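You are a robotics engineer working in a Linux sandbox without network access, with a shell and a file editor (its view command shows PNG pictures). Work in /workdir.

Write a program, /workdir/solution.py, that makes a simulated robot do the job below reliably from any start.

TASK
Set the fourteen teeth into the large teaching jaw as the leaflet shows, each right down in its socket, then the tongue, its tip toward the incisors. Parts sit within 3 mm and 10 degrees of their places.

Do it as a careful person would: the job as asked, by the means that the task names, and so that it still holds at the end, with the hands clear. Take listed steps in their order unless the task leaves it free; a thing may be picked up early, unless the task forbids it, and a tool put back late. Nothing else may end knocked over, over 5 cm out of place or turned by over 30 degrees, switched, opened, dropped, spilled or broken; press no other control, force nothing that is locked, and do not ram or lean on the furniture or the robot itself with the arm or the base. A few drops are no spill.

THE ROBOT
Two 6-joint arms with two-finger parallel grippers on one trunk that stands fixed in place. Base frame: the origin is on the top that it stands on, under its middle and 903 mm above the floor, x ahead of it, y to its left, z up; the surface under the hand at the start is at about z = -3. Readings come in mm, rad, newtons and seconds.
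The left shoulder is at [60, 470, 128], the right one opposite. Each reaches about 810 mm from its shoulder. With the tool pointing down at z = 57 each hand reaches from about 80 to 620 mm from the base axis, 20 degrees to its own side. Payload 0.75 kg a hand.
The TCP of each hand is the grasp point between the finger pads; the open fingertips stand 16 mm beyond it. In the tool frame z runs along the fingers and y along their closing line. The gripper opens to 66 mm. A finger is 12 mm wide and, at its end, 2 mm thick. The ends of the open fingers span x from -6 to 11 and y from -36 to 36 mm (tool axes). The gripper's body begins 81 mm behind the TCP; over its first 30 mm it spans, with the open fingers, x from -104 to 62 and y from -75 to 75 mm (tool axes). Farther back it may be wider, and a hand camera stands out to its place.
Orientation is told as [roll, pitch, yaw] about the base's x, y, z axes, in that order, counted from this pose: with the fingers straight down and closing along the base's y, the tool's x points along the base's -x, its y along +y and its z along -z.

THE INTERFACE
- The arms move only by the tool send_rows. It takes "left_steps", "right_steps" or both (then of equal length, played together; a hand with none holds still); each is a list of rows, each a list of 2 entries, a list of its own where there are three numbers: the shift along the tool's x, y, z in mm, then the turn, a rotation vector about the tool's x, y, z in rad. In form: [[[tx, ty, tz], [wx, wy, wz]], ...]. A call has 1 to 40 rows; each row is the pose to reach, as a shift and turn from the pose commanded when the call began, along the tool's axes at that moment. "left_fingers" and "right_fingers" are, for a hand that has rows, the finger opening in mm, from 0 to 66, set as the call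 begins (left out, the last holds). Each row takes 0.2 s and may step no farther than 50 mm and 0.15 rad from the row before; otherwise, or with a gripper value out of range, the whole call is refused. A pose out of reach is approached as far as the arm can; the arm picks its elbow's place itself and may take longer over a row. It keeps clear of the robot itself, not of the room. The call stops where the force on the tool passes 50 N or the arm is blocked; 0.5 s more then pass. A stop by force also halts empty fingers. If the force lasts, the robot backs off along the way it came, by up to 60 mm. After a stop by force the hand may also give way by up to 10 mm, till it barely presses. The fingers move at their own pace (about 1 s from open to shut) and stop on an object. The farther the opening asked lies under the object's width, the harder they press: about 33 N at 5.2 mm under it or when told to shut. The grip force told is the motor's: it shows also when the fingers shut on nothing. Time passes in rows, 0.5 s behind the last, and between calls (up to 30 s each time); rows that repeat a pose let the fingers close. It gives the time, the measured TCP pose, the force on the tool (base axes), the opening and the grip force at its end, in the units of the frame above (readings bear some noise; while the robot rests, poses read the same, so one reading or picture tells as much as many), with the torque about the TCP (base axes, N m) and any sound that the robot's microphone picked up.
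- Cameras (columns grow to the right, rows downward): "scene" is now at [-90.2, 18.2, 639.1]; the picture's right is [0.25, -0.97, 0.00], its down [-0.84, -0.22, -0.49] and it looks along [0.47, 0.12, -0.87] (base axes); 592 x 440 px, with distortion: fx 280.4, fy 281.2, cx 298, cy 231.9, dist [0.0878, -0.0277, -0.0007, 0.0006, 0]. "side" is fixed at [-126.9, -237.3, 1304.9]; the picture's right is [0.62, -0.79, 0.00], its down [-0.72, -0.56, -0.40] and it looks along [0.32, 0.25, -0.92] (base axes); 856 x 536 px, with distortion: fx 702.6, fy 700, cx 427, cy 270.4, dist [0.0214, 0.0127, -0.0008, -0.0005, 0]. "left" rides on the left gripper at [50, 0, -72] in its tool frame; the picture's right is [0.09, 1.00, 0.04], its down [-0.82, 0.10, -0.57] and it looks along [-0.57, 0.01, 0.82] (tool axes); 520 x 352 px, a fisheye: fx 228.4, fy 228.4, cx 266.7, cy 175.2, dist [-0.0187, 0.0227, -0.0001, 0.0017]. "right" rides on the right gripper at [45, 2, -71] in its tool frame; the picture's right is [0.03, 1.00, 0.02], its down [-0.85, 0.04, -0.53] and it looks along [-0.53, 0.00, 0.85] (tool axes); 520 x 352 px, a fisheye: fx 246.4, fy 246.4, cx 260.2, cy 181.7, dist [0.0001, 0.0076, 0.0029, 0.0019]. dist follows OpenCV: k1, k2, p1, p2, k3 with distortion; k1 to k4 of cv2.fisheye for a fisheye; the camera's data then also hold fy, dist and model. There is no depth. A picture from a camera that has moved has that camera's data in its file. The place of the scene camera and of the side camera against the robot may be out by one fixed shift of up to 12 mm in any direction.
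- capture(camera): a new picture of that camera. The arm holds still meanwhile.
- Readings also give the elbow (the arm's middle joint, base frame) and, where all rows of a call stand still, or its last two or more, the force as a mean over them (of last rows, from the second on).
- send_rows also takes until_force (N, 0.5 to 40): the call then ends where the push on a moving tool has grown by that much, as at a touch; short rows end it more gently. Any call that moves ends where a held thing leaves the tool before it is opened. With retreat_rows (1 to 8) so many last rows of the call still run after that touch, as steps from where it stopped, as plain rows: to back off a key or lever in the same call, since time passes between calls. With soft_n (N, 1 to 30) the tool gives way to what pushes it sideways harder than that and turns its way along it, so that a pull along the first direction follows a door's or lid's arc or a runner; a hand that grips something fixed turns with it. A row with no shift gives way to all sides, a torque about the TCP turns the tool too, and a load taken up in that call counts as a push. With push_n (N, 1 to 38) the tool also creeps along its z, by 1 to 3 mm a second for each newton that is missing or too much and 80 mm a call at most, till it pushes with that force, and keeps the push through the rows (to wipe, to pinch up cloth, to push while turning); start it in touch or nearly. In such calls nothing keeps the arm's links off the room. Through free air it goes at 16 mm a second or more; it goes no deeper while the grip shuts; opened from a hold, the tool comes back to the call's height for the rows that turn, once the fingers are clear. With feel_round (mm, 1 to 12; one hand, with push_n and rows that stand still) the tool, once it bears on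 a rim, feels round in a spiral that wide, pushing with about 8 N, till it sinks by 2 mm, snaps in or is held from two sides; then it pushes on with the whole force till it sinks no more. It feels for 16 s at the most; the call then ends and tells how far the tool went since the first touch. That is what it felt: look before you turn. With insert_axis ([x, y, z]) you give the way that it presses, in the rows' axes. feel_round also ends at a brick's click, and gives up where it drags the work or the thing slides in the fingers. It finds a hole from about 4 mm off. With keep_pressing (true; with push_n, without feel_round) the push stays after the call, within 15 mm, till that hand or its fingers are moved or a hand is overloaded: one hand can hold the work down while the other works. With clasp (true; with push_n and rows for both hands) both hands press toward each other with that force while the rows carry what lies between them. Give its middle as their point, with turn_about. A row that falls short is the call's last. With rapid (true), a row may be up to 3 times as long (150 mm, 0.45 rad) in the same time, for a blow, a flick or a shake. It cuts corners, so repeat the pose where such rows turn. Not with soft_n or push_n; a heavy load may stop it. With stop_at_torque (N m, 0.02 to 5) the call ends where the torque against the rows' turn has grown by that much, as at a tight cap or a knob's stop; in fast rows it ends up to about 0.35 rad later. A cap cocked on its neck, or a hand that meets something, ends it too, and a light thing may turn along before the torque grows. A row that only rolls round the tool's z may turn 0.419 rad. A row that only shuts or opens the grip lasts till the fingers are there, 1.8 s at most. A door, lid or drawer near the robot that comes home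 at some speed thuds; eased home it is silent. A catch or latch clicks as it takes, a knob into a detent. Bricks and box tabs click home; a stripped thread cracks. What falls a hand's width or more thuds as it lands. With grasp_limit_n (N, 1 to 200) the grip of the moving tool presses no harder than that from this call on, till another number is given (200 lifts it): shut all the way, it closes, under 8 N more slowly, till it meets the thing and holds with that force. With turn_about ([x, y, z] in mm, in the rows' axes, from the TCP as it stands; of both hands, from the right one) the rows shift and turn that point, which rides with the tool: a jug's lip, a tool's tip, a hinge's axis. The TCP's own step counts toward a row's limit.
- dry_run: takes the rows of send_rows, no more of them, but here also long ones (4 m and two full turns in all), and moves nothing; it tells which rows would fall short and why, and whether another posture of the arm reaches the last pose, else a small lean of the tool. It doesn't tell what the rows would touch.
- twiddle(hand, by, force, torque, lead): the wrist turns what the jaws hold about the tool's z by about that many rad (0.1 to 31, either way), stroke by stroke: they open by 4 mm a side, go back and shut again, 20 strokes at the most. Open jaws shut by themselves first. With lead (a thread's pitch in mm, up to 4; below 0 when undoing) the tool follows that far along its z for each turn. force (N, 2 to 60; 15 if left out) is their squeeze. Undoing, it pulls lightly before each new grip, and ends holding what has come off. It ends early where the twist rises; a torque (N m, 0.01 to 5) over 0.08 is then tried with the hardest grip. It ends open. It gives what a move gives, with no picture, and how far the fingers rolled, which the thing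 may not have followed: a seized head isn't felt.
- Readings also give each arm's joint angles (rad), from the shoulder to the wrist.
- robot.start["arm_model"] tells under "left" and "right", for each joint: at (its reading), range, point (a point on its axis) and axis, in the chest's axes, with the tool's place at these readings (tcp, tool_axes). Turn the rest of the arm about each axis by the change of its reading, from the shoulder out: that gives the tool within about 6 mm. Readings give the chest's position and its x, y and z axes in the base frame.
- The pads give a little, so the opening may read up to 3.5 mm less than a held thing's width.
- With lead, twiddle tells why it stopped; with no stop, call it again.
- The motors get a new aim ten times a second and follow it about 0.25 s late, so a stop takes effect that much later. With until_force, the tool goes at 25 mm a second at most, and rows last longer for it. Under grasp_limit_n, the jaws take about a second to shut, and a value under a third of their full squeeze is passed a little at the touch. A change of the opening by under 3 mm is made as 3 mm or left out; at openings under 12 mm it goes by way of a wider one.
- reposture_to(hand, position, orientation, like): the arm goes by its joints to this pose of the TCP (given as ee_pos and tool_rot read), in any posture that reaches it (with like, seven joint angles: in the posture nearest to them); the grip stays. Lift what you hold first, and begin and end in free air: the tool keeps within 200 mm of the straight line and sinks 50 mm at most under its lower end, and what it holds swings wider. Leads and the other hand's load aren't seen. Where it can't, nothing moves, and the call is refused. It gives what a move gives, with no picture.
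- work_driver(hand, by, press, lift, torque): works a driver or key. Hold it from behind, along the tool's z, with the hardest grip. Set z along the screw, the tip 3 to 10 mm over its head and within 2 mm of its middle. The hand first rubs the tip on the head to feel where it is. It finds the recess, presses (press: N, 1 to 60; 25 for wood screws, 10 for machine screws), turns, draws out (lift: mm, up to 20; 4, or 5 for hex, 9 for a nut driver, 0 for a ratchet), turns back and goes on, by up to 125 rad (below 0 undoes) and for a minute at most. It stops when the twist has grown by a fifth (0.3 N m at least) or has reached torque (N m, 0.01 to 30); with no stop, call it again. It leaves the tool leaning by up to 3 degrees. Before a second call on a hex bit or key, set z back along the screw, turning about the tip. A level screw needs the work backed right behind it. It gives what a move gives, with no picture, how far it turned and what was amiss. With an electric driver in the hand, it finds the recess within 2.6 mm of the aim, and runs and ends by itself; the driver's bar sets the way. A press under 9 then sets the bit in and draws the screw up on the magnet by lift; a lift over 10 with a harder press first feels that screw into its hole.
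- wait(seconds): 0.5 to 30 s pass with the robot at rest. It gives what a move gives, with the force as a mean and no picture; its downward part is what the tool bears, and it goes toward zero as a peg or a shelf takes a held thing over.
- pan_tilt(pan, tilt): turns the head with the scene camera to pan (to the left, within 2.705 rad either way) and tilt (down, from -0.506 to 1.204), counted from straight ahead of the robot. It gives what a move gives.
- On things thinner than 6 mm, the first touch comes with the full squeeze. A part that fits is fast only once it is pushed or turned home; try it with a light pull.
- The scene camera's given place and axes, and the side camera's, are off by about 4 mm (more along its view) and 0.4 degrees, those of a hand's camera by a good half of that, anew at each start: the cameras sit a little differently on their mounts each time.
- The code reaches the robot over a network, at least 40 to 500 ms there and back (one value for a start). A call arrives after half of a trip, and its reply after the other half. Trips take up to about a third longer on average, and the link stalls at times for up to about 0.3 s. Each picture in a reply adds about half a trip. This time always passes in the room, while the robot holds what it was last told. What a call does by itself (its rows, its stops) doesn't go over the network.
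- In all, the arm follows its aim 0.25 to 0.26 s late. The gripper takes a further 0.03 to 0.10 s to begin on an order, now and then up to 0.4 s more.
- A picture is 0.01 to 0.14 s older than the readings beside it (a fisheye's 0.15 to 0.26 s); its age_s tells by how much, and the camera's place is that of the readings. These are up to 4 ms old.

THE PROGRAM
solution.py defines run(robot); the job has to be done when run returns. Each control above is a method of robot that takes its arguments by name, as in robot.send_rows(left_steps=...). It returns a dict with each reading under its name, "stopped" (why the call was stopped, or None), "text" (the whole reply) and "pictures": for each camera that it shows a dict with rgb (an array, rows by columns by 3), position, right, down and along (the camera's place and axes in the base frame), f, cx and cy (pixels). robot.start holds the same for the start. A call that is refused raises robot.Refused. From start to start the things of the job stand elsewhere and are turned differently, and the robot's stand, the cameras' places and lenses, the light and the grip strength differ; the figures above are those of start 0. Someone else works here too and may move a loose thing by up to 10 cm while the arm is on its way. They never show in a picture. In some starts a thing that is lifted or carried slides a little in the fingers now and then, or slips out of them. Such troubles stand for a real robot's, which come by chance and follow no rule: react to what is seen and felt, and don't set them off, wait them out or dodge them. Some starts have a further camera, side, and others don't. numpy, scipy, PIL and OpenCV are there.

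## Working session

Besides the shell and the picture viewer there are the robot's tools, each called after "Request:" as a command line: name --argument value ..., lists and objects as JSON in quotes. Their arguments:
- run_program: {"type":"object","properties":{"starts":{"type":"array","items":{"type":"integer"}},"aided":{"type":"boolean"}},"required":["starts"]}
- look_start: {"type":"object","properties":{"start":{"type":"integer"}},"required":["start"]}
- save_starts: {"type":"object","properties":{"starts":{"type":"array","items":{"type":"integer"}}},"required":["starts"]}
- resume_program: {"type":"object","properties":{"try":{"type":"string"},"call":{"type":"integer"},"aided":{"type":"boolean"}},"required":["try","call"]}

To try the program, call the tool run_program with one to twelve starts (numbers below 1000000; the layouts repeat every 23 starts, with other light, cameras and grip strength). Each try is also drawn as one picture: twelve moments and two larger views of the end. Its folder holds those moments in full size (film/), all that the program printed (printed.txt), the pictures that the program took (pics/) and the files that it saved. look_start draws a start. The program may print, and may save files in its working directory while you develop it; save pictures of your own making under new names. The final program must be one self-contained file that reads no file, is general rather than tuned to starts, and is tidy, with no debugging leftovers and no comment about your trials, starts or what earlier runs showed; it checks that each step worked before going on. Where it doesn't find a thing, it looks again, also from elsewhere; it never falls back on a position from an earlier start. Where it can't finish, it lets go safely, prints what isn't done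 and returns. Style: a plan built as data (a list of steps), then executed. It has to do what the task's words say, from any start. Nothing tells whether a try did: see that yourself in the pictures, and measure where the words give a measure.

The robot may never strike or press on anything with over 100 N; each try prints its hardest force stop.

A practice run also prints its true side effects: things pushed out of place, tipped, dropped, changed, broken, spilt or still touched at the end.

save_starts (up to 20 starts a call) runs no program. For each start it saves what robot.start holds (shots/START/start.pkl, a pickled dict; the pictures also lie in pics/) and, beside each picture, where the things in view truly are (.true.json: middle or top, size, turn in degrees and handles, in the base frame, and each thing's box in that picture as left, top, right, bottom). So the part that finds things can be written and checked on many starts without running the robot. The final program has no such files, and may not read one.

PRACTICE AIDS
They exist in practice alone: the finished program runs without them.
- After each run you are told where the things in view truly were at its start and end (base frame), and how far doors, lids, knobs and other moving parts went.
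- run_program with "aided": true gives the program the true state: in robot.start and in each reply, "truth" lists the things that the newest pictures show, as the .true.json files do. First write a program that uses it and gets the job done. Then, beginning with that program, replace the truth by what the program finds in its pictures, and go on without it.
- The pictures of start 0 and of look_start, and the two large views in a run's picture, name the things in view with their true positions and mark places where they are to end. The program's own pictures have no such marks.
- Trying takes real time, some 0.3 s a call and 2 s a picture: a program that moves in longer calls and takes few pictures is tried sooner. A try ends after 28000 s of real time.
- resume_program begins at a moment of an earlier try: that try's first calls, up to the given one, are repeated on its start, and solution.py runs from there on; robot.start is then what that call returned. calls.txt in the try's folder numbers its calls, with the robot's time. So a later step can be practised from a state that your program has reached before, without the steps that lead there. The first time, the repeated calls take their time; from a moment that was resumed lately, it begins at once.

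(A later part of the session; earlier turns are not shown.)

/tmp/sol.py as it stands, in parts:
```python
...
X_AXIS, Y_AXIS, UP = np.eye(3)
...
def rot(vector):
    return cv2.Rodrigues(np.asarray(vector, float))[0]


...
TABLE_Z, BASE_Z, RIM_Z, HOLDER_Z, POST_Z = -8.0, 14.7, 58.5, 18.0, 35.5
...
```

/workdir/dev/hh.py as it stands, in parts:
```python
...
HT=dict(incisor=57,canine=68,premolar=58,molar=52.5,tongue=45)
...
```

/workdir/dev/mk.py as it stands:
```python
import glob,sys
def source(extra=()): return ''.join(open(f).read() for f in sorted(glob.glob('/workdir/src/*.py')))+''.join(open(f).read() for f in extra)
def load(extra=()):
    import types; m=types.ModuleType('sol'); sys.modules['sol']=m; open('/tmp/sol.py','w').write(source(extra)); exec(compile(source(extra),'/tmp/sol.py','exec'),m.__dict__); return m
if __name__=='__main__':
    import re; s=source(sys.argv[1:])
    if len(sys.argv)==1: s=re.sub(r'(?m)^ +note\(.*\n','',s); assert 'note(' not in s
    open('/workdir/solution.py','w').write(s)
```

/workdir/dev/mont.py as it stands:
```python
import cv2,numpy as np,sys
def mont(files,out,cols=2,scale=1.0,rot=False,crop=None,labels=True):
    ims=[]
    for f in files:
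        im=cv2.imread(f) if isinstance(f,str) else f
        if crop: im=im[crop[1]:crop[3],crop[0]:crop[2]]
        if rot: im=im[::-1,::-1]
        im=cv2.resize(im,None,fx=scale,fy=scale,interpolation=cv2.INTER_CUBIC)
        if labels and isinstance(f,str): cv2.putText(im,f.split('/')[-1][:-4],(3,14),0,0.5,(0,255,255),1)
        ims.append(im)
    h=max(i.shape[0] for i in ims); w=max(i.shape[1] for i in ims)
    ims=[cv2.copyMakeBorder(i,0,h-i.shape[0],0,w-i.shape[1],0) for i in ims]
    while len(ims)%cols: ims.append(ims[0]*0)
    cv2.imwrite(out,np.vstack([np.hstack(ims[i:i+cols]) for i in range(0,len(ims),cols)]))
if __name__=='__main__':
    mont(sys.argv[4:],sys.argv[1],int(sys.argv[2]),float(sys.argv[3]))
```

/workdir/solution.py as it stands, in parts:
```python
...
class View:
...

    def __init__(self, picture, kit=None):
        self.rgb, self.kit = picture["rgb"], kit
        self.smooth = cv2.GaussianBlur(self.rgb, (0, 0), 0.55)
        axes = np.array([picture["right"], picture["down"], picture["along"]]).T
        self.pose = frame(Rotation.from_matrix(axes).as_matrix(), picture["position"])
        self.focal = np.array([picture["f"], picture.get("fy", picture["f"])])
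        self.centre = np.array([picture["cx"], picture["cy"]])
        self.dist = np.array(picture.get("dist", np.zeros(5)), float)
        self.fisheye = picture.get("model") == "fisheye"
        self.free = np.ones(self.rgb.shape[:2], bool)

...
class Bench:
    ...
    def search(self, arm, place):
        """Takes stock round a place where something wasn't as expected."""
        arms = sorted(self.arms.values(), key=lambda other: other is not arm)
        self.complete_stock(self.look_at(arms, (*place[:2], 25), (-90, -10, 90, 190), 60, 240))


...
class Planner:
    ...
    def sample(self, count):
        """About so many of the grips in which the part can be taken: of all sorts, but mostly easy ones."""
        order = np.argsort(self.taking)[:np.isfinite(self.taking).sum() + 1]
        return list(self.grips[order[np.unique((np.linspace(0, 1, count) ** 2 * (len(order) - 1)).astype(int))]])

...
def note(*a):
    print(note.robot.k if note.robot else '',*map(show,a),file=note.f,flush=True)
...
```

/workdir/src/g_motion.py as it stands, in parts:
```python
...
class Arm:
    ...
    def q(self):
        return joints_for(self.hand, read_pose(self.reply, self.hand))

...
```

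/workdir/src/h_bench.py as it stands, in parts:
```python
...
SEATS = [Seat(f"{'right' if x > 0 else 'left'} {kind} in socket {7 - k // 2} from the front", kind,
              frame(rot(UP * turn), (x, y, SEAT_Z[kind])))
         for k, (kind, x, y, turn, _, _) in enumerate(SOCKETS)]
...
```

```bash
cd /workdir && sed -n '/^470 ==/,$p' runs/029_start115/notes.txt | grep -v "confirm \(mol\|pre\|can\|inc\)" | cut -c1-150 | sed 's/ mol(.*//' | head -70; echo; sed -n '/^294 ==/,/^35/p' runs/029_start118/notes.txt | grep -v "^327 confirm" | cut -c1-130 | head -24
```

```text
470 == ton(212 85 31 t1 m0.84) right y tilt 10.00 to seat [0.0 38.4 17.7|0 0 -90] 4.58
473 confirm tongue 1 0.87 67 0.70
476 confirm tongue 1 0.79 62 0.64
478 closed 1.04 52.10 54.03
479 STOPPED send_rows stopped in row 6 (right hand): the held thing left the tool; the commanded pose is now the measured one
481 FAILED
491 stock 4 15
491 == ton(187 45 22 t140 m0.79) right rough tilt 180.00 to table [180.0 -190.0 37.7|0 180 0] 55.19
493 confirm tongue 1 0.83 70 0.35
496 confirm tongue 1 0.82 70 0.09
502 closed 0.87 51.80 53.87
504 STOPPED send_rows stopped in row 13 (right hand): the held thing left the tool; the commanded pose is now the measured one
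504 hitch
506 FAILED
516 stock 4 15
516 == ton(160 43 23 t137 m0.72) right rough tilt 180.00 to table [240.0 -190.0 37.7|0 180 0] 55.09
518 confirm tongue 1 0.82 70 0.94
524 confirm tongue 1 0.82 70 0.20
526 closed 2.47 51.10 52.50
538 confirm tongue 2 0.63 138 2.61
538 left [2.4 0.2 1.1|-1 -5 1]
538 == ton(238 -190 8 t175 m0.00) right rough tilt 150.00 to table [-211.5 -190.0 31.1|0 -72 0] 56.14
540 confirm tongue 1 0.83 70 0.61
544 confirm tongue 1 0.79 70 0.46
546 closed 1.20 50.80 51.91
548 hitch
560 confirm tongue 2 0.05 120 3.32
560 FAILED
571 stock 4 15
571 == ton(-307 -183 8 t173 m0.79) left rough tilt 180.00 to table [-180.0 -190.0 37.7|127 127 0] 57.34
573 confirm tongue 1 0.87 70 1.03
577 confirm tongue 1 0.85 70 0.93
586 FAILED
595 stock 4 15
595 == ton(-307 -183 7 t173 m0.81) left rough tilt -165.00 to table [-180.0 -190.0 37.7|69 166 0] 55.32
597 confirm tongue 1 0.89 55 0.31
600 confirm tongue 1 0.87 60 0.33
605 closed 3.91 50.50 52.43
616 confirm tongue 2 0.76 127 5.06
616 left [3.1 -3.8 1.2|-0 -6 1]
616 == ton(-185 -190 8 t174 m0.00) left rough tilt 135.00 to table [-151.5 -190.0 32.8|-106 0 146] 46.16
618 confirm tongue 1 0.82 70 1.05
625 confirm tongue 1 0.79 67 0.70
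634 closed 1.35 51.80 52.87
646 confirm tongue 2 0.03 138 0.52
646 FAILED
655 stock 4 15
655 == ton(-108 -206 21 t28 m0.81) left y tilt 20.00 to seat [0.0 38.4 17.7|0 0 -90] 8.69
657 confirm tongue 1 0.84 67 0.18
665 confirm tongue 1 0.82 57 0.36
669 closed 1.40 52.40 54.31
674 inspect 0.78 [-0.4 0.0 -0.1|0 -0 -0]
679 track 0.45 49 2.19
687 entered [2.8 0.3 7.4|-0 -0 0] 16.80
688 track 0.47 49 0.45
691 pressed [3.6 -0.6 1.0|-0 -0 -0] 13.40
697 confirm tongue 2 0.76 128 0.42
697 left [-0.1 -0.1 -0.4|-2 -2 2]
711 confirm tongue 6 0.77 417 0.55
711 stock 6 15

294 == inc(250 -46 47 t1 m0.71) right x tilt 10.00 to seat [9.0 -61.7 27.7|0 0 9] 3.03
297 confirm incisor 1 0.73 43 0.48
300 confirm incisor 1 0.77 66 0.23
302 closed 0.58 15.60 16.88
307 track 0.50 46 0.62
308 entered [-0.3 -0.1 22.1|0 0 0] 29.80
309 track 0.62 39 0.73
312 pressed [-0.6 0.3 3.8|0 0 -0] 15.90
318 confirm incisor 2 0.58 53 3.60
318 FAILED
327 stock 4 15 ton(212 86 31 t2 m0.81) mol(82 51 69 t2 m0.69) mol(76 18 69 t0 m0.78) pre(-67 -9 70 t0 m0.91) mol(-75 18 69 t1 m0.7
327 == inc(9 -62 77 t1 m0.70) right x tilt 10.00 to seat [9.0 -61.7 27.7|0 0 9] 3.30
329 confirm incisor 1 0.82 37 0.28
332 confirm incisor 1 0.55 55 1.15
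335 closed 1.66 15.10 16.88
340 track 0.67 43 0.70
341 entered [-1.0 -0.6 22.0|-0 0 -0] 29.80
342 track 0.84 35 0.29
345 pressed [-0.5 -0.8 0.2|-0 0 -0] 14.60
351 confirm incisor 2 0.83 53 0.99
```

```bash
cd /workdir && python3 dev/mk.py && cat > dev/lint.py <<'E'
import ast,re,collections
s=open('solution.py').read(); t=ast.parse(s)
print('lines',s.count('\n'),'long',[(i+1,len(l)) for i,l in enumerate(s.splitlines()) if len(l)>116])
loads=collections.Counter(n.id for n in ast.walk(t) if isinstance(n,ast.Name) and isinstance(n.ctx,ast.Load))
attrs=collections.Counter(n.attr for n in ast.walk(t) if isinstance(n,ast.Attribute) and isinstance(n.ctx,ast.Load))
for n in ast.walk(t):
    if isinstance(n,(ast.FunctionDef,ast.ClassDef)) and not loads[n.name] and not attrs[n.name] and n.name not in('run','__init__'): print('unused def',n.name)
    if isinstance(n,(ast.Import,ast.ImportFrom)):
        for a in n.names:
            if not loads[a.asname or a.name]: print('unused import',a.name)
    if isinstance(n,ast.Attribute) and isinstance(n.ctx,ast.Store) and not attrs[n.attr]: print('unused attr',n.attr,n.lineno)
    if isinstance(n,ast.Name) and isinstance(n.ctx,ast.Store) and not loads[n.id] and not attrs[n.id] and n.id!='_': print('unused name',n.id,n.lineno)
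    if isinstance(n,ast.FunctionDef):
        L={x.id for x in ast.walk(n) if isinstance(x,ast.Name) and isinstance(x.ctx,ast.Load)}
        for x in ast.walk(n):
            if isinstance(x,ast.Name) and isinstance(x.ctx,ast.Store) and x.id not in L and x.id!='_': print('unused local',n.name,x.id)
        for a in n.args.args:
            if a.arg not in L and a.arg!='self': print('unused arg',n.name,a.arg)
for i,l in enumerate(s.splitlines(),1):
    if '#' in l and not l.startswith('# ---'): print(i,l[l.index('#'):])
print([l for l in s.splitlines() if re.search(r'open\(|pickle|truth|print\(|import ',l)])
E
python3 dev/lint.py
```

```text
lines 1979 long [(1766, 118), (1785, 118)]
63 # a twist is a shift in mm and a turn in rad times this
262 # kind, x, y, turn and half sizes of the mouth, in the leaflet's order
277 # how the colour falls when an edge is crossed outward
496 # of a camera pose about this model
586 # where the fingers pinch
587 # sections of a finger: z, both ends in x, and both faces in y counted from half the opening
591 # x and z of a triangle in its inner face
592 # boxes of rail, hand camera, the bracket opposite and wrist: x, y and z ranges
673 # vertices round a piece
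693 # Each part is a list of convex pieces, its crown first; z runs up from the root's tip.
720 # the share of its outline that the last pictures bore out
743 # warm, pink, light
745 # by so many pixels a bright part usually looks too wide
821 # close up, the model's faults show
850 # every picture may also lie a little aside and show its edges a little too wide
1083 # the pose last commanded
1085 # the way that each joint turned last
1087 # what the last picture added to the calibration
1088 # the part that it holds
1089 # that part's pose in the tool frame
1206 # the two scrub tops beside the mat: x range and height
1208 # target x and y, azimuth and elevation of the camera in degrees, and distance, for the right hand
1216 # between the tool's z and the clearest line of sight of its camera
1261 # how many parts are worth looking for
1262 # for a hand, the table's tint in its camera
1287 # where a part is seen, the cloth is under it
1443 # it can't sink into what it rests on
1503 # bare spots of the table where a part can be laid down to be taken anew
1511 # seat, holder or table
1554 # in the part's frame
1557 # the cost of trusting the part's pose in it to hit a hole
1558 # between each finger and the part as the hand comes down
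1636 # for each grip: the cost from holding the part in it on, and where to leave it first
1695 # by which the opening reads less than a held part's width
1708 # grows with each move that fills no seat
1870 # where the fingertips meet the rim first, it drops the rest
1951 # gives whether it worked
1953 # if not, a later step makes up for what this one leaves undone
['from dataclasses import dataclass, replace', 'from itertools import product', 'from typing import Callable', 'import cv2', 'import numpy as np', 'from scipy import ndimage', 'from scipy.interpolate import CubicSpline', 'from scipy.linalg import block_diag', 'from scipy.spatial import ConvexHull', 'from scipy.spatial.transform import Rotation', '                print("Could not" if step.vital else "Could not yet", step.name)', '        print("The robot refused a call:", refusal)', '        print("Not in place: the", seat.name)']
```

```bash
cd /workdir && cp -r src dev/src_final && md5sum solution.py && grep -c "note(\|development" solution.py; python3 -c "
import random
r=random.SystemRandom(); L=r.sample(range(23),12); print([r.randrange(3000,43000)*23+k for k in L],L)"
```

```text
d8ed2dfe0e1823b0139a499d2269fefe  solution.py
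0
[311826, 413610, 980014, 338806, 879732, 268546, 540798, 314889, 614481, 719674, 519254, 400747] [15, 1, 7, 16, 5, 21, 22, 19, 13, 4, 6, 18]
```

Request:
run_program --starts '[311826,413610,980014,338806,879732,268546,540798,314889,614481,719674,519254,400747]'

```text
start 311826: the program ran to its end; ended at 1088 s after 545 calls; force stops 0; side effects: none; picture: runs/030_start311826/film.png
truly, at the start (base frame, mm): large incisor middle [271.0, 68.0, 31.0], turned 40.0 degrees; large incisor middle [316.0, -263.0, 30.0], turned 171.0 degrees; large canine middle [337.0, 164.0, 32.0], turned -178.0 degrees; large premolar middle [398.0, -394.0, 20.0], turned -82.0 degrees; large premolar middle [498.0, 116.0, 20.0], turned -73.0 degrees; large molar middle [325.0, -302.0, 25.0], turned 174.0 degrees; large molar middle [209.0, -72.0, 17.0], turned 69.0 degrees; large incisor middle [299.0, -363.0, 27.0], turned 178.0 degrees; large incisor middle [381.0, 125.0, 27.0], turned -73.0 degrees; large canine middle [263.0, -262.0, 35.0], turned 131.0 degrees; large premolar middle [216.0, 97.0, 20.0], turned 148.0 degrees; large premolar middle [197.0, -232.0, -1.0], turned -4.0 degrees; large molar middle [452.0, 63.0, 30.0], turned 108.0 degrees; large molar middle [316.0, 111.0, 25.0], turned 157.0 degrees; model tongue middle [470.0, -357.0, 21.0], turned 78.0 degrees; large teaching jaw middle [365.0, -99.0, 28.0], turned -92.0 degrees
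truly, at the end (base frame, mm): large incisor middle [306.0, -89.0, 54.0], turned -99.0 degrees; large incisor middle [310.0, -123.0, 54.0], turned 117.0 degrees; large canine middle [323.0, -56.0, 52.0], turned 46.0 degrees; large premolar middle [337.0, -153.0, 51.0], turned 143.0 degrees; large premolar middle [359.0, -34.0, 51.0], turned -157.0 degrees; large molar middle [412.0, -180.0, 52.0], turned 172.0 degrees; large molar middle [381.0, -173.0, 52.0], turned -15.0 degrees; large incisor middle [306.0, -106.0, 54.0], turned -82.0 degrees; large incisor middle [311.0, -72.0, 54.0], turned -117.0 degrees; large canine middle [320.0, -140.0, 52.0], turned 131.0 degrees; large premolar middle [339.0, -44.0, 51.0], turned -148.0 degrees; large premolar middle [355.0, -164.0, 51.0], turned 151.0 degrees; large molar middle [416.0, -22.0, 52.0], turned -174.0 degrees; large molar middle [384.0, -27.0, 52.0], turned -166.0 degrees; model tongue middle [402.0, -100.0, 39.0], turned 179.0 degrees; rumpled scrub top middle [365.0, 383.0, 35.0], its own corners (two of the hem, then the upper outer ends) [[371.0, 289.0, -5.0], [346.0, 394.0, -7.0], [492.0, 299.0, 4.0], [303.0, 315.0, -7.0]], the middle of its top edge [400.0, 492.0, -4.0], 12% lying open

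start 413610: the program ran to its end; ended at 1011 s after 481 calls; force stops 0; side effects: none; picture: runs/030_start413610/film.png
truly, at the start (base frame, mm): large incisor middle [270.0, 111.0, 27.0], turned -145.0 degrees; large incisor middle [286.0, -233.0, 27.0], turned 113.0 degrees; large canine middle [336.0, 207.0, 36.0], turned 80.0 degrees; large premolar middle [214.0, -230.0, 28.0], turned 173.0 degrees; large premolar middle [485.0, -102.0, 20.0], turned -88.0 degrees; large molar middle [342.0, -249.0, 25.0], turned -27.0 degrees; large molar middle [356.0, 250.0, 25.0], turned -156.0 degrees; large incisor middle [298.0, -271.0, 27.0], turned 35.0 degrees; large incisor middle [398.0, 203.0, 30.0], turned 0.0 degrees; large canine middle [246.0, -210.0, 36.0], turned -137.0 degrees; large premolar middle [216.0, 208.0, 20.0], turned 63.0 degrees; large premolar middle [239.0, -318.0, 28.0], turned -138.0 degrees; large molar middle [424.0, 162.0, 25.0], turned -49.0 degrees; large molar middle [330.0, 127.0, 29.0], turned -104.0 degrees; model tongue middle [431.0, -266.0, 24.0], turned -94.0 degrees; large teaching jaw middle [359.0, -46.0, 28.0], turned -94.0 degrees
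truly, at the end (base frame, mm): large incisor middle [298.0, -33.0, 55.0], turned -102.0 degrees; large incisor middle [300.0, -69.0, 55.0], turned -69.0 degrees; large canine middle [316.0, -1.0, 54.0], turned -136.0 degrees; large premolar middle [354.0, 22.0, 53.0], turned -160.0 degrees; large premolar middle [345.0, -112.0, 53.0], turned -27.0 degrees; large molar middle [372.0, -123.0, 54.0], turned 162.0 degrees; large molar middle [414.0, 32.0, 54.0], turned 5.0 degrees; large incisor middle [296.0, -52.0, 55.0], turned -85.0 degrees; large incisor middle [303.0, -17.0, 55.0], turned -117.0 degrees; large canine middle [310.0, -87.0, 54.0], turned -51.0 degrees; large premolar middle [334.0, 12.0, 53.0], turned 28.0 degrees; large premolar middle [327.0, -101.0, 53.0], turned 142.0 degrees; large molar middle [404.0, -131.0, 54.0], turned 170.0 degrees; large molar middle [381.0, 29.0, 54.0], turned 11.0 degrees; model tongue middle [396.0, -48.0, 39.0], turned 176.0 degrees; rumpled scrub top middle [376.0, 435.0, 35.0], its own corners (two of the hem, then the upper outer ends) [[379.0, 341.0, -6.0], [358.0, 447.0, -8.0], [500.0, 347.0, 3.0], [312.0, 370.0, -8.0]], the middle of its top edge [416.0, 543.0, -4.0], 12% lying open

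start 980014: the program ran to its end; ended at 899 s after 446 calls; force stops 0; side effects: none; picture: runs/030_start980014/film.png
truly, at the start (base frame, mm): large incisor middle [255.0, 118.0, 29.0], turned -30.0 degrees; large incisor middle [309.0, -243.0, 32.0], turned -175.0 degrees; large canine middle [316.0, 173.0, 37.0], turned 122.0 degrees; large premolar middle [231.0, -330.0, 29.0], turned -107.0 degrees; large premolar middle [339.0, 57.0, 29.0], turned 155.0 degrees; large molar middle [385.0, -270.0, 26.0], turned 98.0 degrees; large molar middle [488.0, 235.0, 19.0], turned 34.0 degrees; large incisor middle [279.0, -322.0, 29.0], turned 107.0 degrees; large incisor middle [357.0, 175.0, 29.0], turned -136.0 degrees; large canine middle [276.0, -240.0, 34.0], turned 9.0 degrees; large premolar middle [211.0, 158.0, 22.0], turned 161.0 degrees; large premolar middle [202.0, -120.0, 22.0], turned 49.0 degrees; large molar middle [458.0, 122.0, 26.0], turned -63.0 degrees; large molar middle [327.0, 121.0, 26.0], turned -161.0 degrees; model tongue middle [439.0, -286.0, 26.0], turned -90.0 degrees; large teaching jaw middle [354.0, -75.0, 30.0], turned -90.0 degrees
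truly, at the end (base frame, mm): large incisor middle [298.0, -100.0, 56.0], turned -65.0 degrees; large incisor middle [293.0, -83.0, 56.0], turned -83.0 degrees; large canine middle [310.0, -32.0, 55.0], turned 49.0 degrees; large premolar middle [326.0, -18.0, 54.0], turned -148.0 degrees; large premolar middle [346.0, -8.0, 54.0], turned -157.0 degrees; large molar middle [372.0, -150.0, 55.0], turned 166.0 degrees; large molar middle [372.0, 0.0, 55.0], turned 13.0 degrees; large incisor middle [294.0, -66.0, 56.0], turned 82.0 degrees; large incisor middle [298.0, -49.0, 56.0], turned -115.0 degrees; large canine middle [310.0, -117.0, 55.0], turned -48.0 degrees; large premolar middle [346.0, -141.0, 54.0], turned 157.0 degrees; large premolar middle [326.0, -130.0, 54.0], turned 146.0 degrees; large molar middle [405.0, 6.0, 55.0], turned 6.0 degrees; large molar middle [404.0, -156.0, 55.0], turned 173.0 degrees; model tongue middle [391.0, -74.0, 41.0], turned -180.0 degrees; rumpled scrub top middle [342.0, 407.0, 37.0], its own corners (two of the hem, then the upper outer ends) [[350.0, 313.0, -4.0], [323.0, 418.0, -5.0], [471.0, 326.0, 5.0], [282.0, 338.0, -6.0]], the middle of its top edge [375.0, 518.0, -2.0], 12% lying open

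start 338806: the program ran to its end; ended at 1044 s after 554 calls; force stops 0; side effects: none; picture: runs/030_start338806/film.png
truly, at the start (base frame, mm): large incisor middle [233.0, 95.0, 36.0], turned 76.0 degrees; large incisor middle [298.0, -250.0, 36.0], turned 50.0 degrees; large canine middle [309.0, 156.0, 38.0], turned 50.0 degrees; large premolar middle [195.0, -251.0, 26.0], turned 140.0 degrees; large premolar middle [496.0, -56.0, 4.0], turned -151.0 degrees; large molar middle [355.0, -294.0, 31.0], turned 13.0 degrees; large molar middle [181.0, 209.0, 23.0], turned -49.0 degrees; large incisor middle [280.0, -334.0, 33.0], turned -72.0 degrees; large incisor middle [348.0, 207.0, 33.0], turned 87.0 degrees; large canine middle [242.0, -251.0, 42.0], turned -168.0 degrees; large premolar middle [485.0, 204.0, 26.0], turned -26.0 degrees; large premolar middle [217.0, -148.0, 33.0], turned -159.0 degrees; large molar middle [423.0, 100.0, 33.0], turned 1.0 degrees; large molar middle [331.0, 121.0, 31.0], turned -81.0 degrees; model tongue middle [433.0, -291.0, 30.0], turned -89.0 degrees; large teaching jaw middle [340.0, -75.0, 34.0], turned -89.0 degrees
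truly, at the end (base frame, mm): large incisor middle [283.0, -50.0, 61.0], turned 67.0 degrees; large incisor middle [277.0, -86.0, 61.0], turned -81.0 degrees; large canine middle [293.0, -33.0, 60.0], turned 49.0 degrees; large premolar middle [310.0, -18.0, 59.0], turned -145.0 degrees; large premolar middle [333.0, -143.0, 59.0], turned 161.0 degrees; large molar middle [360.0, -152.0, 60.0], turned -12.0 degrees; large molar middle [393.0, -157.0, 60.0], turned 174.0 degrees; large incisor middle [277.0, -68.0, 61.0], turned -96.0 degrees; large incisor middle [283.0, -104.0, 61.0], turned -64.0 degrees; large canine middle [295.0, -120.0, 60.0], turned 131.0 degrees; large premolar middle [330.0, -8.0, 59.0], turned 24.0 degrees; large premolar middle [313.0, -134.0, 59.0], turned -32.0 degrees; large molar middle [357.0, 2.0, 60.0], turned 15.0 degrees; large molar middle [390.0, 9.0, 60.0], turned -172.0 degrees; model tongue middle [378.0, -74.0, 45.0], turned -179.0 degrees; rumpled scrub top middle [316.0, 406.0, 40.0], its own corners (two of the hem, then the upper outer ends) [[326.0, 312.0, 0.0], [297.0, 416.0, -2.0], [447.0, 329.0, 8.0], [258.0, 335.0, -3.0]], the middle of its top edge [345.0, 517.0, 1.0], 12% lying open

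start 879732: the simulator could not run this start; take another

start 268546: the program ran to its end; ended at 1094 s after 516 calls; force stops 0; side effects: none; picture: runs/030_start268546/film.png
truly, at the start (base frame, mm): large incisor middle [255.0, 163.0, 36.0], turned 74.0 degrees; large incisor middle [290.0, -159.0, 38.0], turned -178.0 degrees; large canine middle [294.0, 256.0, 44.0], turned -46.0 degrees; large premolar middle [295.0, -276.0, 36.0], turned -162.0 degrees; large premolar middle [367.0, 213.0, 36.0], turned -165.0 degrees; large molar middle [340.0, -213.0, 33.0], turned 121.0 degrees; large molar middle [398.0, 299.0, 33.0], turned 138.0 degrees; large incisor middle [285.0, -258.0, 36.0], turned 107.0 degrees; large incisor middle [357.0, 275.0, 36.0], turned 79.0 degrees; large canine middle [258.0, -153.0, 41.0], turned 105.0 degrees; large premolar middle [180.0, 154.0, 28.0], turned -10.0 degrees; large premolar middle [190.0, -115.0, 28.0], turned 94.0 degrees; large molar middle [417.0, 178.0, 38.0], turned -105.0 degrees; large molar middle [311.0, 214.0, 33.0], turned -20.0 degrees; model tongue middle [420.0, -201.0, 32.0], turned -90.0 degrees; large teaching jaw middle [334.0, 9.0, 37.0], turned -90.0 degrees
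truly, at the end (base frame, mm): large incisor middle [273.0, 18.0, 63.0], turned -98.0 degrees; large incisor middle [279.0, -17.0, 63.0], turned 115.0 degrees; large canine middle [289.0, 50.0, 61.0], turned -132.0 degrees; large premolar middle [326.0, -57.0, 61.0], turned -23.0 degrees; large premolar middle [306.0, 64.0, 61.0], turned 34.0 degrees; large molar middle [352.0, -65.0, 61.0], turned 167.0 degrees; large molar middle [352.0, 84.0, 61.0], turned 14.0 degrees; large incisor middle [278.0, 35.0, 63.0], turned -115.0 degrees; large incisor middle [273.0, 0.0, 63.0], turned -80.0 degrees; large canine middle [290.0, -34.0, 61.0], turned 133.0 degrees; large premolar middle [325.0, 75.0, 61.0], turned -154.0 degrees; large premolar middle [307.0, -47.0, 61.0], turned 147.0 degrees; large molar middle [384.0, 90.0, 61.0], turned 8.0 degrees; large molar middle [384.0, -71.0, 61.0], turned 174.0 degrees; model tongue middle [371.0, 10.0, 47.0], turned -180.0 degrees; rumpled scrub top middle [318.0, 491.0, 43.0], its own corners (two of the hem, then the upper outer ends) [[327.0, 397.0, 3.0], [299.0, 501.0, 1.0], [447.0, 411.0, 12.0], [259.0, 421.0, 1.0]], the middle of its top edge [349.0, 602.0, 4.0], 12% lying open

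start 540798: the program ran to its end; ended at 928 s after 500 calls; force stops 0; side effects: none; picture: runs/030_start540798/film.png
truly, at the start (base frame, mm): large incisor middle [216.0, 76.0, 27.0], turned 97.0 degrees; large incisor middle [288.0, -220.0, 27.0], turned -80.0 degrees; large canine middle [283.0, 156.0, 33.0], turned 28.0 degrees; large premolar middle [249.0, -366.0, 28.0], turned 39.0 degrees; large premolar middle [459.0, 52.0, 20.0], turned 174.0 degrees; large molar middle [360.0, -241.0, 29.0], turned 105.0 degrees; large molar middle [377.0, 233.0, 25.0], turned 149.0 degrees; large incisor middle [292.0, -337.0, 27.0], turned -109.0 degrees; large incisor middle [321.0, 205.0, 27.0], turned -34.0 degrees; large canine middle [248.0, -250.0, 36.0], turned -166.0 degrees; large premolar middle [208.0, -49.0, 28.0], turned 44.0 degrees; large premolar middle [262.0, -304.0, 28.0], turned 114.0 degrees; large molar middle [447.0, 107.0, 25.0], turned 160.0 degrees; large molar middle [284.0, 99.0, 28.0], turned 88.0 degrees; model tongue middle [441.0, -279.0, 24.0], turned -85.0 degrees; large teaching jaw middle [337.0, -70.0, 28.0], turned -85.0 degrees
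truly, at the end (base frame, mm): large incisor middle [278.0, -48.0, 55.0], turned 68.0 degrees; large incisor middle [273.0, -65.0, 55.0], turned -93.0 degrees; large canine middle [288.0, -31.0, 54.0], turned 52.0 degrees; large premolar middle [333.0, -138.0, 53.0], turned -17.0 degrees; large premolar middle [323.0, -3.0, 53.0], turned -150.0 degrees; large molar middle [394.0, -148.0, 54.0], turned 175.0 degrees; large molar middle [360.0, -145.0, 54.0], turned -9.0 degrees; large incisor middle [275.0, -83.0, 55.0], turned 104.0 degrees; large incisor middle [282.0, -100.0, 55.0], turned -61.0 degrees; large canine middle [294.0, -116.0, 54.0], turned -44.0 degrees; large premolar middle [304.0, -14.0, 53.0], turned 38.0 degrees; large premolar middle [313.0, -128.0, 53.0], turned -29.0 degrees; large molar middle [381.0, 17.0, 54.0], turned -170.0 degrees; large molar middle [348.0, 8.0, 54.0], turned -162.0 degrees; model tongue middle [375.0, -66.0, 39.0], turned -175.0 degrees; rumpled scrub top middle [286.0, 410.0, 34.0], its own corners (two of the hem, then the upper outer ends) [[301.0, 317.0, -6.0], [266.0, 419.0, -8.0], [421.0, 340.0, 2.0], [232.0, 336.0, -8.0]], the middle of its top edge [309.0, 522.0, -5.0], 12% lying open

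start 314889: the program ran to its end; ended at 1066 s after 546 calls; force stops 0; side effects: none; picture: runs/030_start314889/film.png
truly, at the start (base frame, mm): large incisor middle [217.0, 221.0, 34.0], turned 157.0 degrees; large incisor middle [320.0, -111.0, 34.0], turned -133.0 degrees; large canine middle [277.0, 283.0, 42.0], turned 94.0 degrees; large premolar middle [434.0, -230.0, 34.0], turned -31.0 degrees; large premolar middle [451.0, 218.0, 27.0], turned -114.0 degrees; large molar middle [483.0, 87.0, 14.0], turned -85.0 degrees; large molar middle [251.0, 238.0, 31.0], turned 48.0 degrees; large incisor middle [321.0, -211.0, 37.0], turned -9.0 degrees; large incisor middle [338.0, 289.0, 37.0], turned -41.0 degrees; large canine middle [258.0, -138.0, 42.0], turned -95.0 degrees; large premolar middle [168.0, 249.0, 27.0], turned -178.0 degrees; large premolar middle [271.0, -241.0, 34.0], turned -178.0 degrees; large molar middle [368.0, 262.0, 31.0], turned 90.0 degrees; large molar middle [313.0, 232.0, 31.0], turned 16.0 degrees; model tongue middle [447.0, -162.0, 30.0], turned -84.0 degrees; large teaching jaw middle [341.0, 40.0, 35.0], turned -84.0 degrees
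truly, at the end (base frame, mm): large incisor middle [283.0, 61.0, 61.0], turned -110.0 degrees; large incisor middle [281.0, 26.0, 61.0], turned 104.0 degrees; large canine middle [292.0, 78.0, 60.0], turned -127.0 degrees; large premolar middle [339.0, -27.0, 59.0], turned -19.0 degrees; large premolar middle [325.0, 106.0, 59.0], turned 29.0 degrees; large molar middle [399.0, -35.0, 60.0], turned 179.0 degrees; large molar middle [350.0, 117.0, 60.0], turned -160.0 degrees; large incisor middle [288.0, 9.0, 61.0], turned 124.0 degrees; large incisor middle [279.0, 43.0, 61.0], turned 90.0 degrees; large canine middle [300.0, -6.0, 60.0], turned -41.0 degrees; large premolar middle [307.0, 94.0, 59.0], turned -140.0 degrees; large premolar middle [319.0, -18.0, 59.0], turned 153.0 degrees; large molar middle [366.0, -33.0, 60.0], turned -8.0 degrees; large molar middle [382.0, 126.0, 60.0], turned -167.0 degrees; model tongue middle [378.0, 44.0, 46.0], turned -174.0 degrees; rumpled scrub top middle [279.0, 515.0, 40.0], its own corners (two of the hem, then the upper outer ends) [[297.0, 425.0, 1.0], [257.0, 526.0, -1.0], [417.0, 456.0, 10.0], [226.0, 441.0, -1.0]], the middle of its top edge [298.0, 633.0, 2.0], 12% lying open

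start 614481: the program ran to its end; ended at 982 s after 460 calls; force stops 0; side effects: none; picture: runs/030_start614481/film.png
truly, at the start (base frame, mm): large incisor middle [245.0, 93.0, 37.0], turned -177.0 degrees; large incisor middle [333.0, -244.0, 37.0], turned -85.0 degrees; large canine middle [303.0, 156.0, 40.0], turned -89.0 degrees; large premolar middle [226.0, -314.0, 27.0], turned 79.0 degrees; large premolar middle [358.0, 124.0, 35.0], turned 87.0 degrees; large molar middle [389.0, -239.0, 35.0], turned 5.0 degrees; large molar middle [229.0, -72.0, 32.0], turned -23.0 degrees; large incisor middle [322.0, -329.0, 34.0], turned 125.0 degrees; large incisor middle [343.0, 189.0, 34.0], turned 97.0 degrees; large canine middle [277.0, -249.0, 43.0], turned 67.0 degrees; large premolar middle [188.0, 176.0, 27.0], turned -57.0 degrees; large premolar middle [258.0, -369.0, 35.0], turned 83.0 degrees; large molar middle [433.0, 110.0, 36.0], turned 107.0 degrees; large molar middle [308.0, 99.0, 35.0], turned 102.0 degrees; model tongue middle [470.0, -276.0, 31.0], turned -85.0 degrees; large teaching jaw middle [363.0, -69.0, 35.0], turned -85.0 degrees
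truly, at the end (base frame, mm): large incisor middle [304.0, -48.0, 62.0], turned -110.0 degrees; large incisor middle [302.0, -83.0, 62.0], turned -77.0 degrees; large canine middle [314.0, -31.0, 61.0], turned -128.0 degrees; large premolar middle [329.0, -14.0, 60.0], turned 39.0 degrees; large premolar middle [348.0, -2.0, 60.0], turned -152.0 degrees; large molar middle [388.0, -143.0, 61.0], turned -7.0 degrees; large molar middle [422.0, -146.0, 61.0], turned 180.0 degrees; large incisor middle [301.0, -65.0, 62.0], turned -93.0 degrees; large incisor middle [309.0, -101.0, 62.0], turned 121.0 degrees; large canine middle [322.0, -115.0, 61.0], turned -42.0 degrees; large premolar middle [361.0, -137.0, 60.0], turned 161.0 degrees; large premolar middle [340.0, -129.0, 60.0], turned 152.0 degrees; large molar middle [406.0, 18.0, 61.0], turned -171.0 degrees; large molar middle [374.0, 9.0, 61.0], turned -162.0 degrees; model tongue middle [401.0, -65.0, 47.0], turned -175.0 degrees; rumpled scrub top middle [305.0, 410.0, 41.0], its own corners (two of the hem, then the upper outer ends) [[322.0, 317.0, 1.0], [286.0, 418.0, -1.0], [442.0, 342.0, 10.0], [252.0, 335.0, -1.0]], the middle of its top edge [327.0, 523.0, 3.0], 12% lying open

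start 719674: the program ran to its end; ended at 1016 s after 513 calls; force stops 0; side effects: none; picture: runs/030_start719674/film.png
truly, at the start (base frame, mm): large incisor middle [238.0, 144.0, 35.0], turned 177.0 degrees; large incisor middle [337.0, -217.0, 35.0], turned 60.0 degrees; large canine middle [282.0, 191.0, 40.0], turned -70.0 degrees; large premolar middle [208.0, -202.0, 27.0], turned -15.0 degrees; large premolar middle [372.0, 173.0, 35.0], turned -35.0 degrees; large molar middle [478.0, -5.0, 32.0], turned -8.0 degrees; large molar middle [457.0, 223.0, 32.0], turned -165.0 degrees; large incisor middle [335.0, -288.0, 35.0], turned -111.0 degrees; large incisor middle [358.0, 217.0, 38.0], turned 92.0 degrees; large canine middle [258.0, -208.0, 40.0], turned -161.0 degrees; large premolar middle [361.0, 261.0, 35.0], turned -48.0 degrees; large premolar middle [433.0, -344.0, 35.0], turned 56.0 degrees; large molar middle [415.0, 185.0, 32.0], turned 33.0 degrees; large molar middle [300.0, 129.0, 35.0], turned -95.0 degrees; model tongue middle [459.0, -261.0, 31.0], turned -86.0 degrees; large teaching jaw middle [353.0, -45.0, 36.0], turned -86.0 degrees
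truly, at the end (base frame, mm): large incisor middle [288.0, -40.0, 63.0], turned -94.0 degrees; large incisor middle [289.0, -59.0, 63.0], turned -77.0 degrees; large canine middle [303.0, -5.0, 62.0], turned -129.0 degrees; large premolar middle [327.0, -105.0, 61.0], turned -29.0 degrees; large premolar middle [339.0, 24.0, 61.0], turned 27.0 degrees; large molar middle [411.0, -126.0, 62.0], turned -3.0 degrees; large molar middle [366.0, 35.0, 62.0], turned -161.0 degrees; large incisor middle [296.0, -76.0, 63.0], turned -60.0 degrees; large incisor middle [292.0, -22.0, 63.0], turned 68.0 degrees; large canine middle [309.0, -92.0, 62.0], turned -43.0 degrees; large premolar middle [349.0, -115.0, 61.0], turned -21.0 degrees; large premolar middle [319.0, 12.0, 61.0], turned 40.0 degrees; large molar middle [377.0, -123.0, 62.0], turned -8.0 degrees; large molar middle [399.0, 44.0, 62.0], turned 12.0 degrees; model tongue middle [392.0, -42.0, 47.0], turned -176.0 degrees; rumpled scrub top middle [305.0, 435.0, 40.0], its own corners (two of the hem, then the upper outer ends) [[320.0, 341.0, 0.0], [286.0, 444.0, -2.0], [440.0, 364.0, 9.0], [251.0, 361.0, -2.0]], the middle of its top edge [329.0, 547.0, 1.0], 12% lying open

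start 519254: the program ran to its end; ended at 1133 s after 458 calls; force stops 0; side effects: none; picture: runs/030_start519254/film.png
truly, at the start (base frame, mm): large incisor middle [250.0, 109.0, 34.0], turned -174.0 degrees; large incisor middle [336.0, -203.0, 31.0], turned -29.0 degrees; large canine middle [310.0, 219.0, 36.0], turned 53.0 degrees; large premolar middle [214.0, -36.0, 24.0], turned 19.0 degrees; large premolar middle [482.0, 43.0, 24.0], turned 135.0 degrees; large molar middle [379.0, -220.0, 31.0], turned 4.0 degrees; large molar middle [205.0, 169.0, 21.0], turned 96.0 degrees; large incisor middle [348.0, -293.0, 31.0], turned 56.0 degrees; large incisor middle [368.0, 195.0, 34.0], turned -56.0 degrees; large canine middle [269.0, -226.0, 39.0], turned 79.0 degrees; large premolar middle [215.0, 64.0, 24.0], turned -174.0 degrees; large premolar middle [241.0, -287.0, 31.0], turned 90.0 degrees; large molar middle [433.0, 158.0, 28.0], turned 39.0 degrees; large molar middle [305.0, 140.0, 28.0], turned 9.0 degrees; model tongue middle [456.0, -259.0, 28.0], turned -87.0 degrees; large teaching jaw middle [360.0, -53.0, 32.0], turned -87.0 degrees
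truly, at the end (base frame, mm): large incisor middle [306.0, -82.0, 58.0], turned -65.0 degrees; large incisor middle [299.0, -47.0, 58.0], turned 85.0 degrees; large canine middle [313.0, -14.0, 57.0], turned -127.0 degrees; large premolar middle [328.0, 2.0, 56.0], turned -143.0 degrees; large premolar middle [347.0, 13.0, 56.0], turned -153.0 degrees; large molar middle [381.0, -126.0, 57.0], turned -10.0 degrees; large molar middle [414.0, -130.0, 57.0], turned -4.0 degrees; large incisor middle [300.0, -65.0, 58.0], turned -78.0 degrees; large incisor middle [303.0, -30.0, 58.0], turned 68.0 degrees; large canine middle [318.0, -98.0, 57.0], turned -42.0 degrees; large premolar middle [355.0, -120.0, 56.0], turned 160.0 degrees; large premolar middle [335.0, -110.0, 56.0], turned -31.0 degrees; large molar middle [404.0, 31.0, 57.0], turned 10.0 degrees; large molar middle [373.0, 23.0, 57.0], turned 18.0 degrees; model tongue middle [397.0, -50.0, 43.0], turned -176.0 degrees; rumpled scrub top middle [319.0, 427.0, 39.0], its own corners (two of the hem, then the upper outer ends) [[332.0, 334.0, -1.0], [299.0, 437.0, -3.0], [452.0, 355.0, 7.0], [263.0, 355.0, -4.0]], the middle of its top edge [344.0, 540.0, 0.0], 12% lying open

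start 400747: the program ran to its end; ended at 983 s after 510 calls; force stops 0; side effects: none; picture: runs/030_start400747/film.png
truly, at the start (base frame, mm): large incisor middle [272.0, 133.0, 33.0], turned -29.0 degrees; large incisor middle [339.0, -161.0, 33.0], turned 153.0 degrees; large canine middle [300.0, 244.0, 38.0], turned 87.0 degrees; large premolar middle [241.0, -231.0, 26.0], turned 40.0 degrees; large premolar middle [415.0, 197.0, 34.0], turned 9.0 degrees; large molar middle [389.0, -183.0, 34.0], turned 85.0 degrees; large molar middle [493.0, 297.0, 23.0], turned -66.0 degrees; large incisor middle [339.0, -245.0, 33.0], turned 26.0 degrees; large incisor middle [383.0, 237.0, 36.0], turned -102.0 degrees; large canine middle [278.0, -169.0, 38.0], turned -80.0 degrees; large premolar middle [288.0, 308.0, 5.0], turned -109.0 degrees; large premolar middle [222.0, 33.0, 26.0], turned 82.0 degrees; large molar middle [376.0, 130.0, 31.0], turned 105.0 degrees; large molar middle [311.0, 205.0, 31.0], turned -5.0 degrees; model tongue middle [468.0, -223.0, 30.0], turned -87.0 degrees; large teaching jaw middle [372.0, -14.0, 34.0], turned -87.0 degrees
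truly, at the end (base frame, mm): large incisor middle [316.0, -43.0, 61.0], turned -62.0 degrees; large incisor middle [310.0, -8.0, 61.0], turned -95.0 degrees; large canine middle [324.0, 26.0, 59.0], turned 50.0 degrees; large premolar middle [346.0, -71.0, 59.0], turned 150.0 degrees; large premolar middle [340.0, 41.0, 59.0], turned -143.0 degrees; large molar middle [393.0, -89.0, 59.0], turned -10.0 degrees; large molar middle [386.0, 62.0, 59.0], turned 15.0 degrees; large incisor middle [310.0, -26.0, 61.0], turned 101.0 degrees; large incisor middle [314.0, 10.0, 61.0], turned 67.0 degrees; large canine middle [328.0, -59.0, 59.0], turned -46.0 degrees; large premolar middle [366.0, -81.0, 59.0], turned 157.0 degrees; large premolar middle [359.0, 52.0, 59.0], turned -155.0 degrees; large molar middle [418.0, 70.0, 59.0], turned -171.0 degrees; large molar middle [425.0, -93.0, 59.0], turned -4.0 degrees; model tongue middle [409.0, -12.0, 45.0], turned -178.0 degrees; rumpled scrub top middle [335.0, 466.0, 41.0], its own corners (two of the hem, then the upper outer ends) [[348.0, 373.0, 0.0], [316.0, 476.0, -1.0], [468.0, 392.0, 9.0], [279.0, 395.0, -2.0]], the middle of its top edge [362.0, 579.0, 2.0], 12% lying open
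```

```bash
cd /workdir && ls -d runs/030_*; ls -la runs/030_start879732 2>&1 | head; for d in runs/030_*; do echo "$d printed: [$(cat $d/printed.txt 2>/dev/null)] waits: $(grep -c wait $d/calls.txt 2>/dev/null) stopped: $(grep -ci 'stop\|left the tool' $d/calls.txt 2>/dev/null)"; done; head -5 runs/030_start311826/calls.txt | cut -c1-200; grep -i -B1 'wait' runs/030_*/calls.txt | cut -c1-220; grep -i -B1 wait runs/029_start114/calls.txt | cut -c1-220
```

```text
runs/030_start268546
runs/030_start311826
runs/030_start314889
runs/030_start338806
runs/030_start400747
runs/030_start413610
runs/030_start519254
runs/030_start540798
runs/030_start614481
runs/030_start719674
runs/030_start980014
ls: cannot access 'runs/030_start879732': No such file or directory
runs/030_start268546 printed: [] waits: 0 stopped: 0
runs/030_start311826 printed: [] waits: 0 stopped: 0
runs/030_start314889 printed: [] waits: 1 stopped: 0
runs/030_start338806 printed: [] waits: 0 stopped: 0
runs/030_start400747 printed: [] waits: 0 stopped: 0
runs/030_start413610 printed: [] waits: 0 stopped: 0
runs/030_start519254 printed: [] waits: 0 stopped: 0
runs/030_start540798 printed: [] waits: 0 stopped: 0
runs/030_start614481 printed: [] waits: 0 stopped: 0
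runs/030_start719674 printed: [] waits: 0 stopped: 0
runs/030_start980014 printed: [] waits: 0 stopped: 0
1 1.4 s reposture_to
2 9.5 s send_rows
3 10.9 s reposture_to
4 15.0 s send_rows
5 16.4 s pan_tilt
runs/030_start314889/calls.txt-127 294.2 s send_rows
runs/030_start314889/calls.txt:128 296.3 s wait
240 486.2 s send_rows
241 488.3 s wait
```

```bash
cd /workdir && export OMP_NUM_THREADS=1 && cat > dev/t48.py <<'E'
"""end poses as told in the reply (order: i i c p p m m i i c p p m m t) against the seats"""
import sys; sys.path.insert(0,'dev')
from hh import *
D={
311826:("365 -99 28 -92","306 -89 54 -99;310 -123 54 117;323 -56 52 46;337 -153 51 143;359 -34 51 -157;412 -180 52 172;381 -173 52 -15;306 -106 54 -82;311 -72 54 -117;320 -140 52 131;339 -44 51 -148;355 -164 51 151;416 -22 52 -174;384 -27 52 -166;402 -100 39 179"),
413610:("359 -46 28 -94","298 -33 55 -102;300 -69 55 -69;316 -1 54 -136;354 22 53 -160;345 -112 53 -27;372 -123 54 162;414 32 54 5;296 -52 55 -85;303 -17 55 -117;310 -87 54 -51;334 12 53 28;327 -101 53 142;404 -131 54 170;381 29 54 11;396 -48 39 176"),
980014:("354 -75 30 -90","298 -100 56 -65;293 -83 56 -83;310 -32 55 49;326 -18 54 -148;346 -8 54 -157;372 -150 55 166;372 0 55 13;294 -66 56 82;298 -49 56 -115;310 -117 55 -48;346 -141 54 157;326 -130 54 146;405 6 55 6;404 -156 55 173;391 -74 41 -180"),
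338806:("340 -75 34 -89","283 -50 61 67;277 -86 61 -81;293 -33 60 49;310 -18 59 -145;333 -143 59 161;360 -152 60 -12;393 -157 60 174;277 -68 61 -96;283 -104 61 -64;295 -120 60 131;330 -8 59 24;313 -134 59 -32;357 2 60 15;390 9 60 -172;378 -74 45 -179"),
268546:("334 9 37 -90","273 18 63 -98;279 -17 63 115;289 50 61 -132;326 -57 61 -23;306 64 61 34;352 -65 61 167;352 84 61 14;278 35 63 -115;273 0 63 -80;290 -34 61 133;325 75 61 -154;307 -47 61 147;384 90 61 8;384 -71 61 174;371 10 47 -180"),
540798:("337 -70 28 -85","278 -48 55 68;273 -65 55 -93;288 -31 54 52;333 -138 53 -17;323 -3 53 -150;394 -148 54 175;360 -145 54 -9;275 -83 55 104;282 -100 55 -61;294 -116 54 -44;304 -14 53 38;313 -128 53 -29;381 17 54 -170;348 8 54 -162;375 -66 39 -175"),
314889:("341 40 35 -84","283 61 61 -110;281 26 61 104;292 78 60 -127;339 -27 59 -19;325 106 59 29;399 -35 60 179;350 117 60 -160;288 9 61 124;279 43 61 90;300 -6 60 -41;307 94 59 -140;319 -18 59 153;366 -33 60 -8;382 126 60 -167;378 44 46 -174"),
614481:("363 -69 35 -85","304 -48 62 -110;302 -83 62 -77;314 -31 61 -128;329 -14 60 39;348 -2 60 -152;388 -143 61 -7;422 -146 61 180;301 -65 62 -93;309 -101 62 121;322 -115 61 -42;361 -137 60 161;340 -129 60 152;406 18 61 -171;374 9 61 -162;401 -65 47 -175"),
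719674:("353 -45 36 -86","288 -40 63 -94;289 -59 63 -77;303 -5 62 -129;327 -105 61 -29;339 24 61 27;411 -126 62 -3;366 35 62 -161;296 -76 63 -60;292 -22 63 68;309 -92 62 -43;349 -115 61 -21;319 12 61 40;377 -123 62 -8;399 44 62 12;392 -42 47 -176"),
519254:("360 -53 32 -87","306 -82 58 -65;299 -47 58 85;313 -14 57 -127;328 2 56 -143;347 13 56 -153;381 -126 57 -10;414 -130 57 -4;300 -65 58 -78;303 -30 58 68;318 -98 57 -42;355 -120 56 160;335 -110 56 -31;404 31 57 10;373 23 57 18;397 -50 43 -176"),
400747:("372 -14 34 -87","316 -43 61 -62;310 -8 61 -95;324 26 59 50;346 -71 59 150;340 41 59 -143;393 -89 59 -10;386 62 59 15;310 -26 61 101;314 10 61 67;328 -59 59 -46;366 -81 59 157;359 52 59 -155;418 70 59 -171;425 -93 59 -4;409 -12 45 -178")}
K=[dict(i='incisor',c='canine',p='premolar',m='molar',t='tongue')[c] for c in 'iicppmmiicppmmt']
def check(s,j,e):
    j=np.array(j.split(),float); E=np.array([x.split() for x in e.split(';')],float)
    P=(E[:,:3]-j[:3])@rot(UP*np.radians(j[3]))
    seats=[min((q for q in SEATS if q.kind==k),key=lambda q:np.linalg.norm(q.in_jaw[:2,3]-p[:2])) for k,p in zip(K,P)]
    Q=np.array([q.in_jaw[:3,3]+UP*(HT[q.kind]/2-RIM_Z/2) for q in seats]); sc=(P[:,:2]*Q[:,:2]).sum()/(Q[:,:2]**2).sum()
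    a=E[:,3]-j[3]-np.degrees([np.arctan2(q.in_jaw[1,0],q.in_jaw[0,0]) for q in seats]); a=np.r_[(a[:-1]+90)%180-90,(a[-1]+180)%360-180]
    print(s,'seats',len(set(seats)),'scale %.3f worst %.1f mm, height %.1f mm, %.1f deg'%(sc,np.linalg.norm(P-sc*Q,axis=1).max(),abs(P-sc*Q)[:,2].max(),abs(a).max()))
if __name__=='__main__':
    for s,(j,e) in D.items(): check(s,j,e)
E
python3 dev/t48.py
```

```text
311826 seats 15 scale 0.967 worst 1.8 mm, height 1.1 mm, 3.8 deg
413610 seats 15 scale 1.005 worst 1.8 mm, height 0.3 mm, 2.2 deg
980014 seats 15 scale 0.989 worst 1.4 mm, height 0.7 mm, 1.6 deg
338806 seats 15 scale 1.017 worst 1.5 mm, height 0.4 mm, 3.5 deg
268546 seats 15 scale 0.985 worst 1.8 mm, height 1.3 mm, 2.5 deg
540798 seats 15 scale 1.012 worst 1.7 mm, height 0.3 mm, 3.1 deg
314889 seats 15 scale 0.993 worst 1.5 mm, height 0.8 mm, 2.8 deg
614481 seats 15 scale 1.008 worst 1.4 mm, height 1.0 mm, 2.9 deg
719674 seats 15 scale 1.042 worst 1.4 mm, height 1.1 mm, 2.7 deg
519254 seats 15 scale 0.987 worst 1.7 mm, height 0.6 mm, 3.2 deg
400747 seats 15 scale 1.000 worst 1.7 mm, height 0.7 mm, 2.5 deg
```

Request:
save_starts --starts '[879732]'

```text
shots/879732: start.pkl, pics/000_scene.true.json, pics/000_right.true.json, pics/000_left.true.json, pics/000_side.true.json
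```

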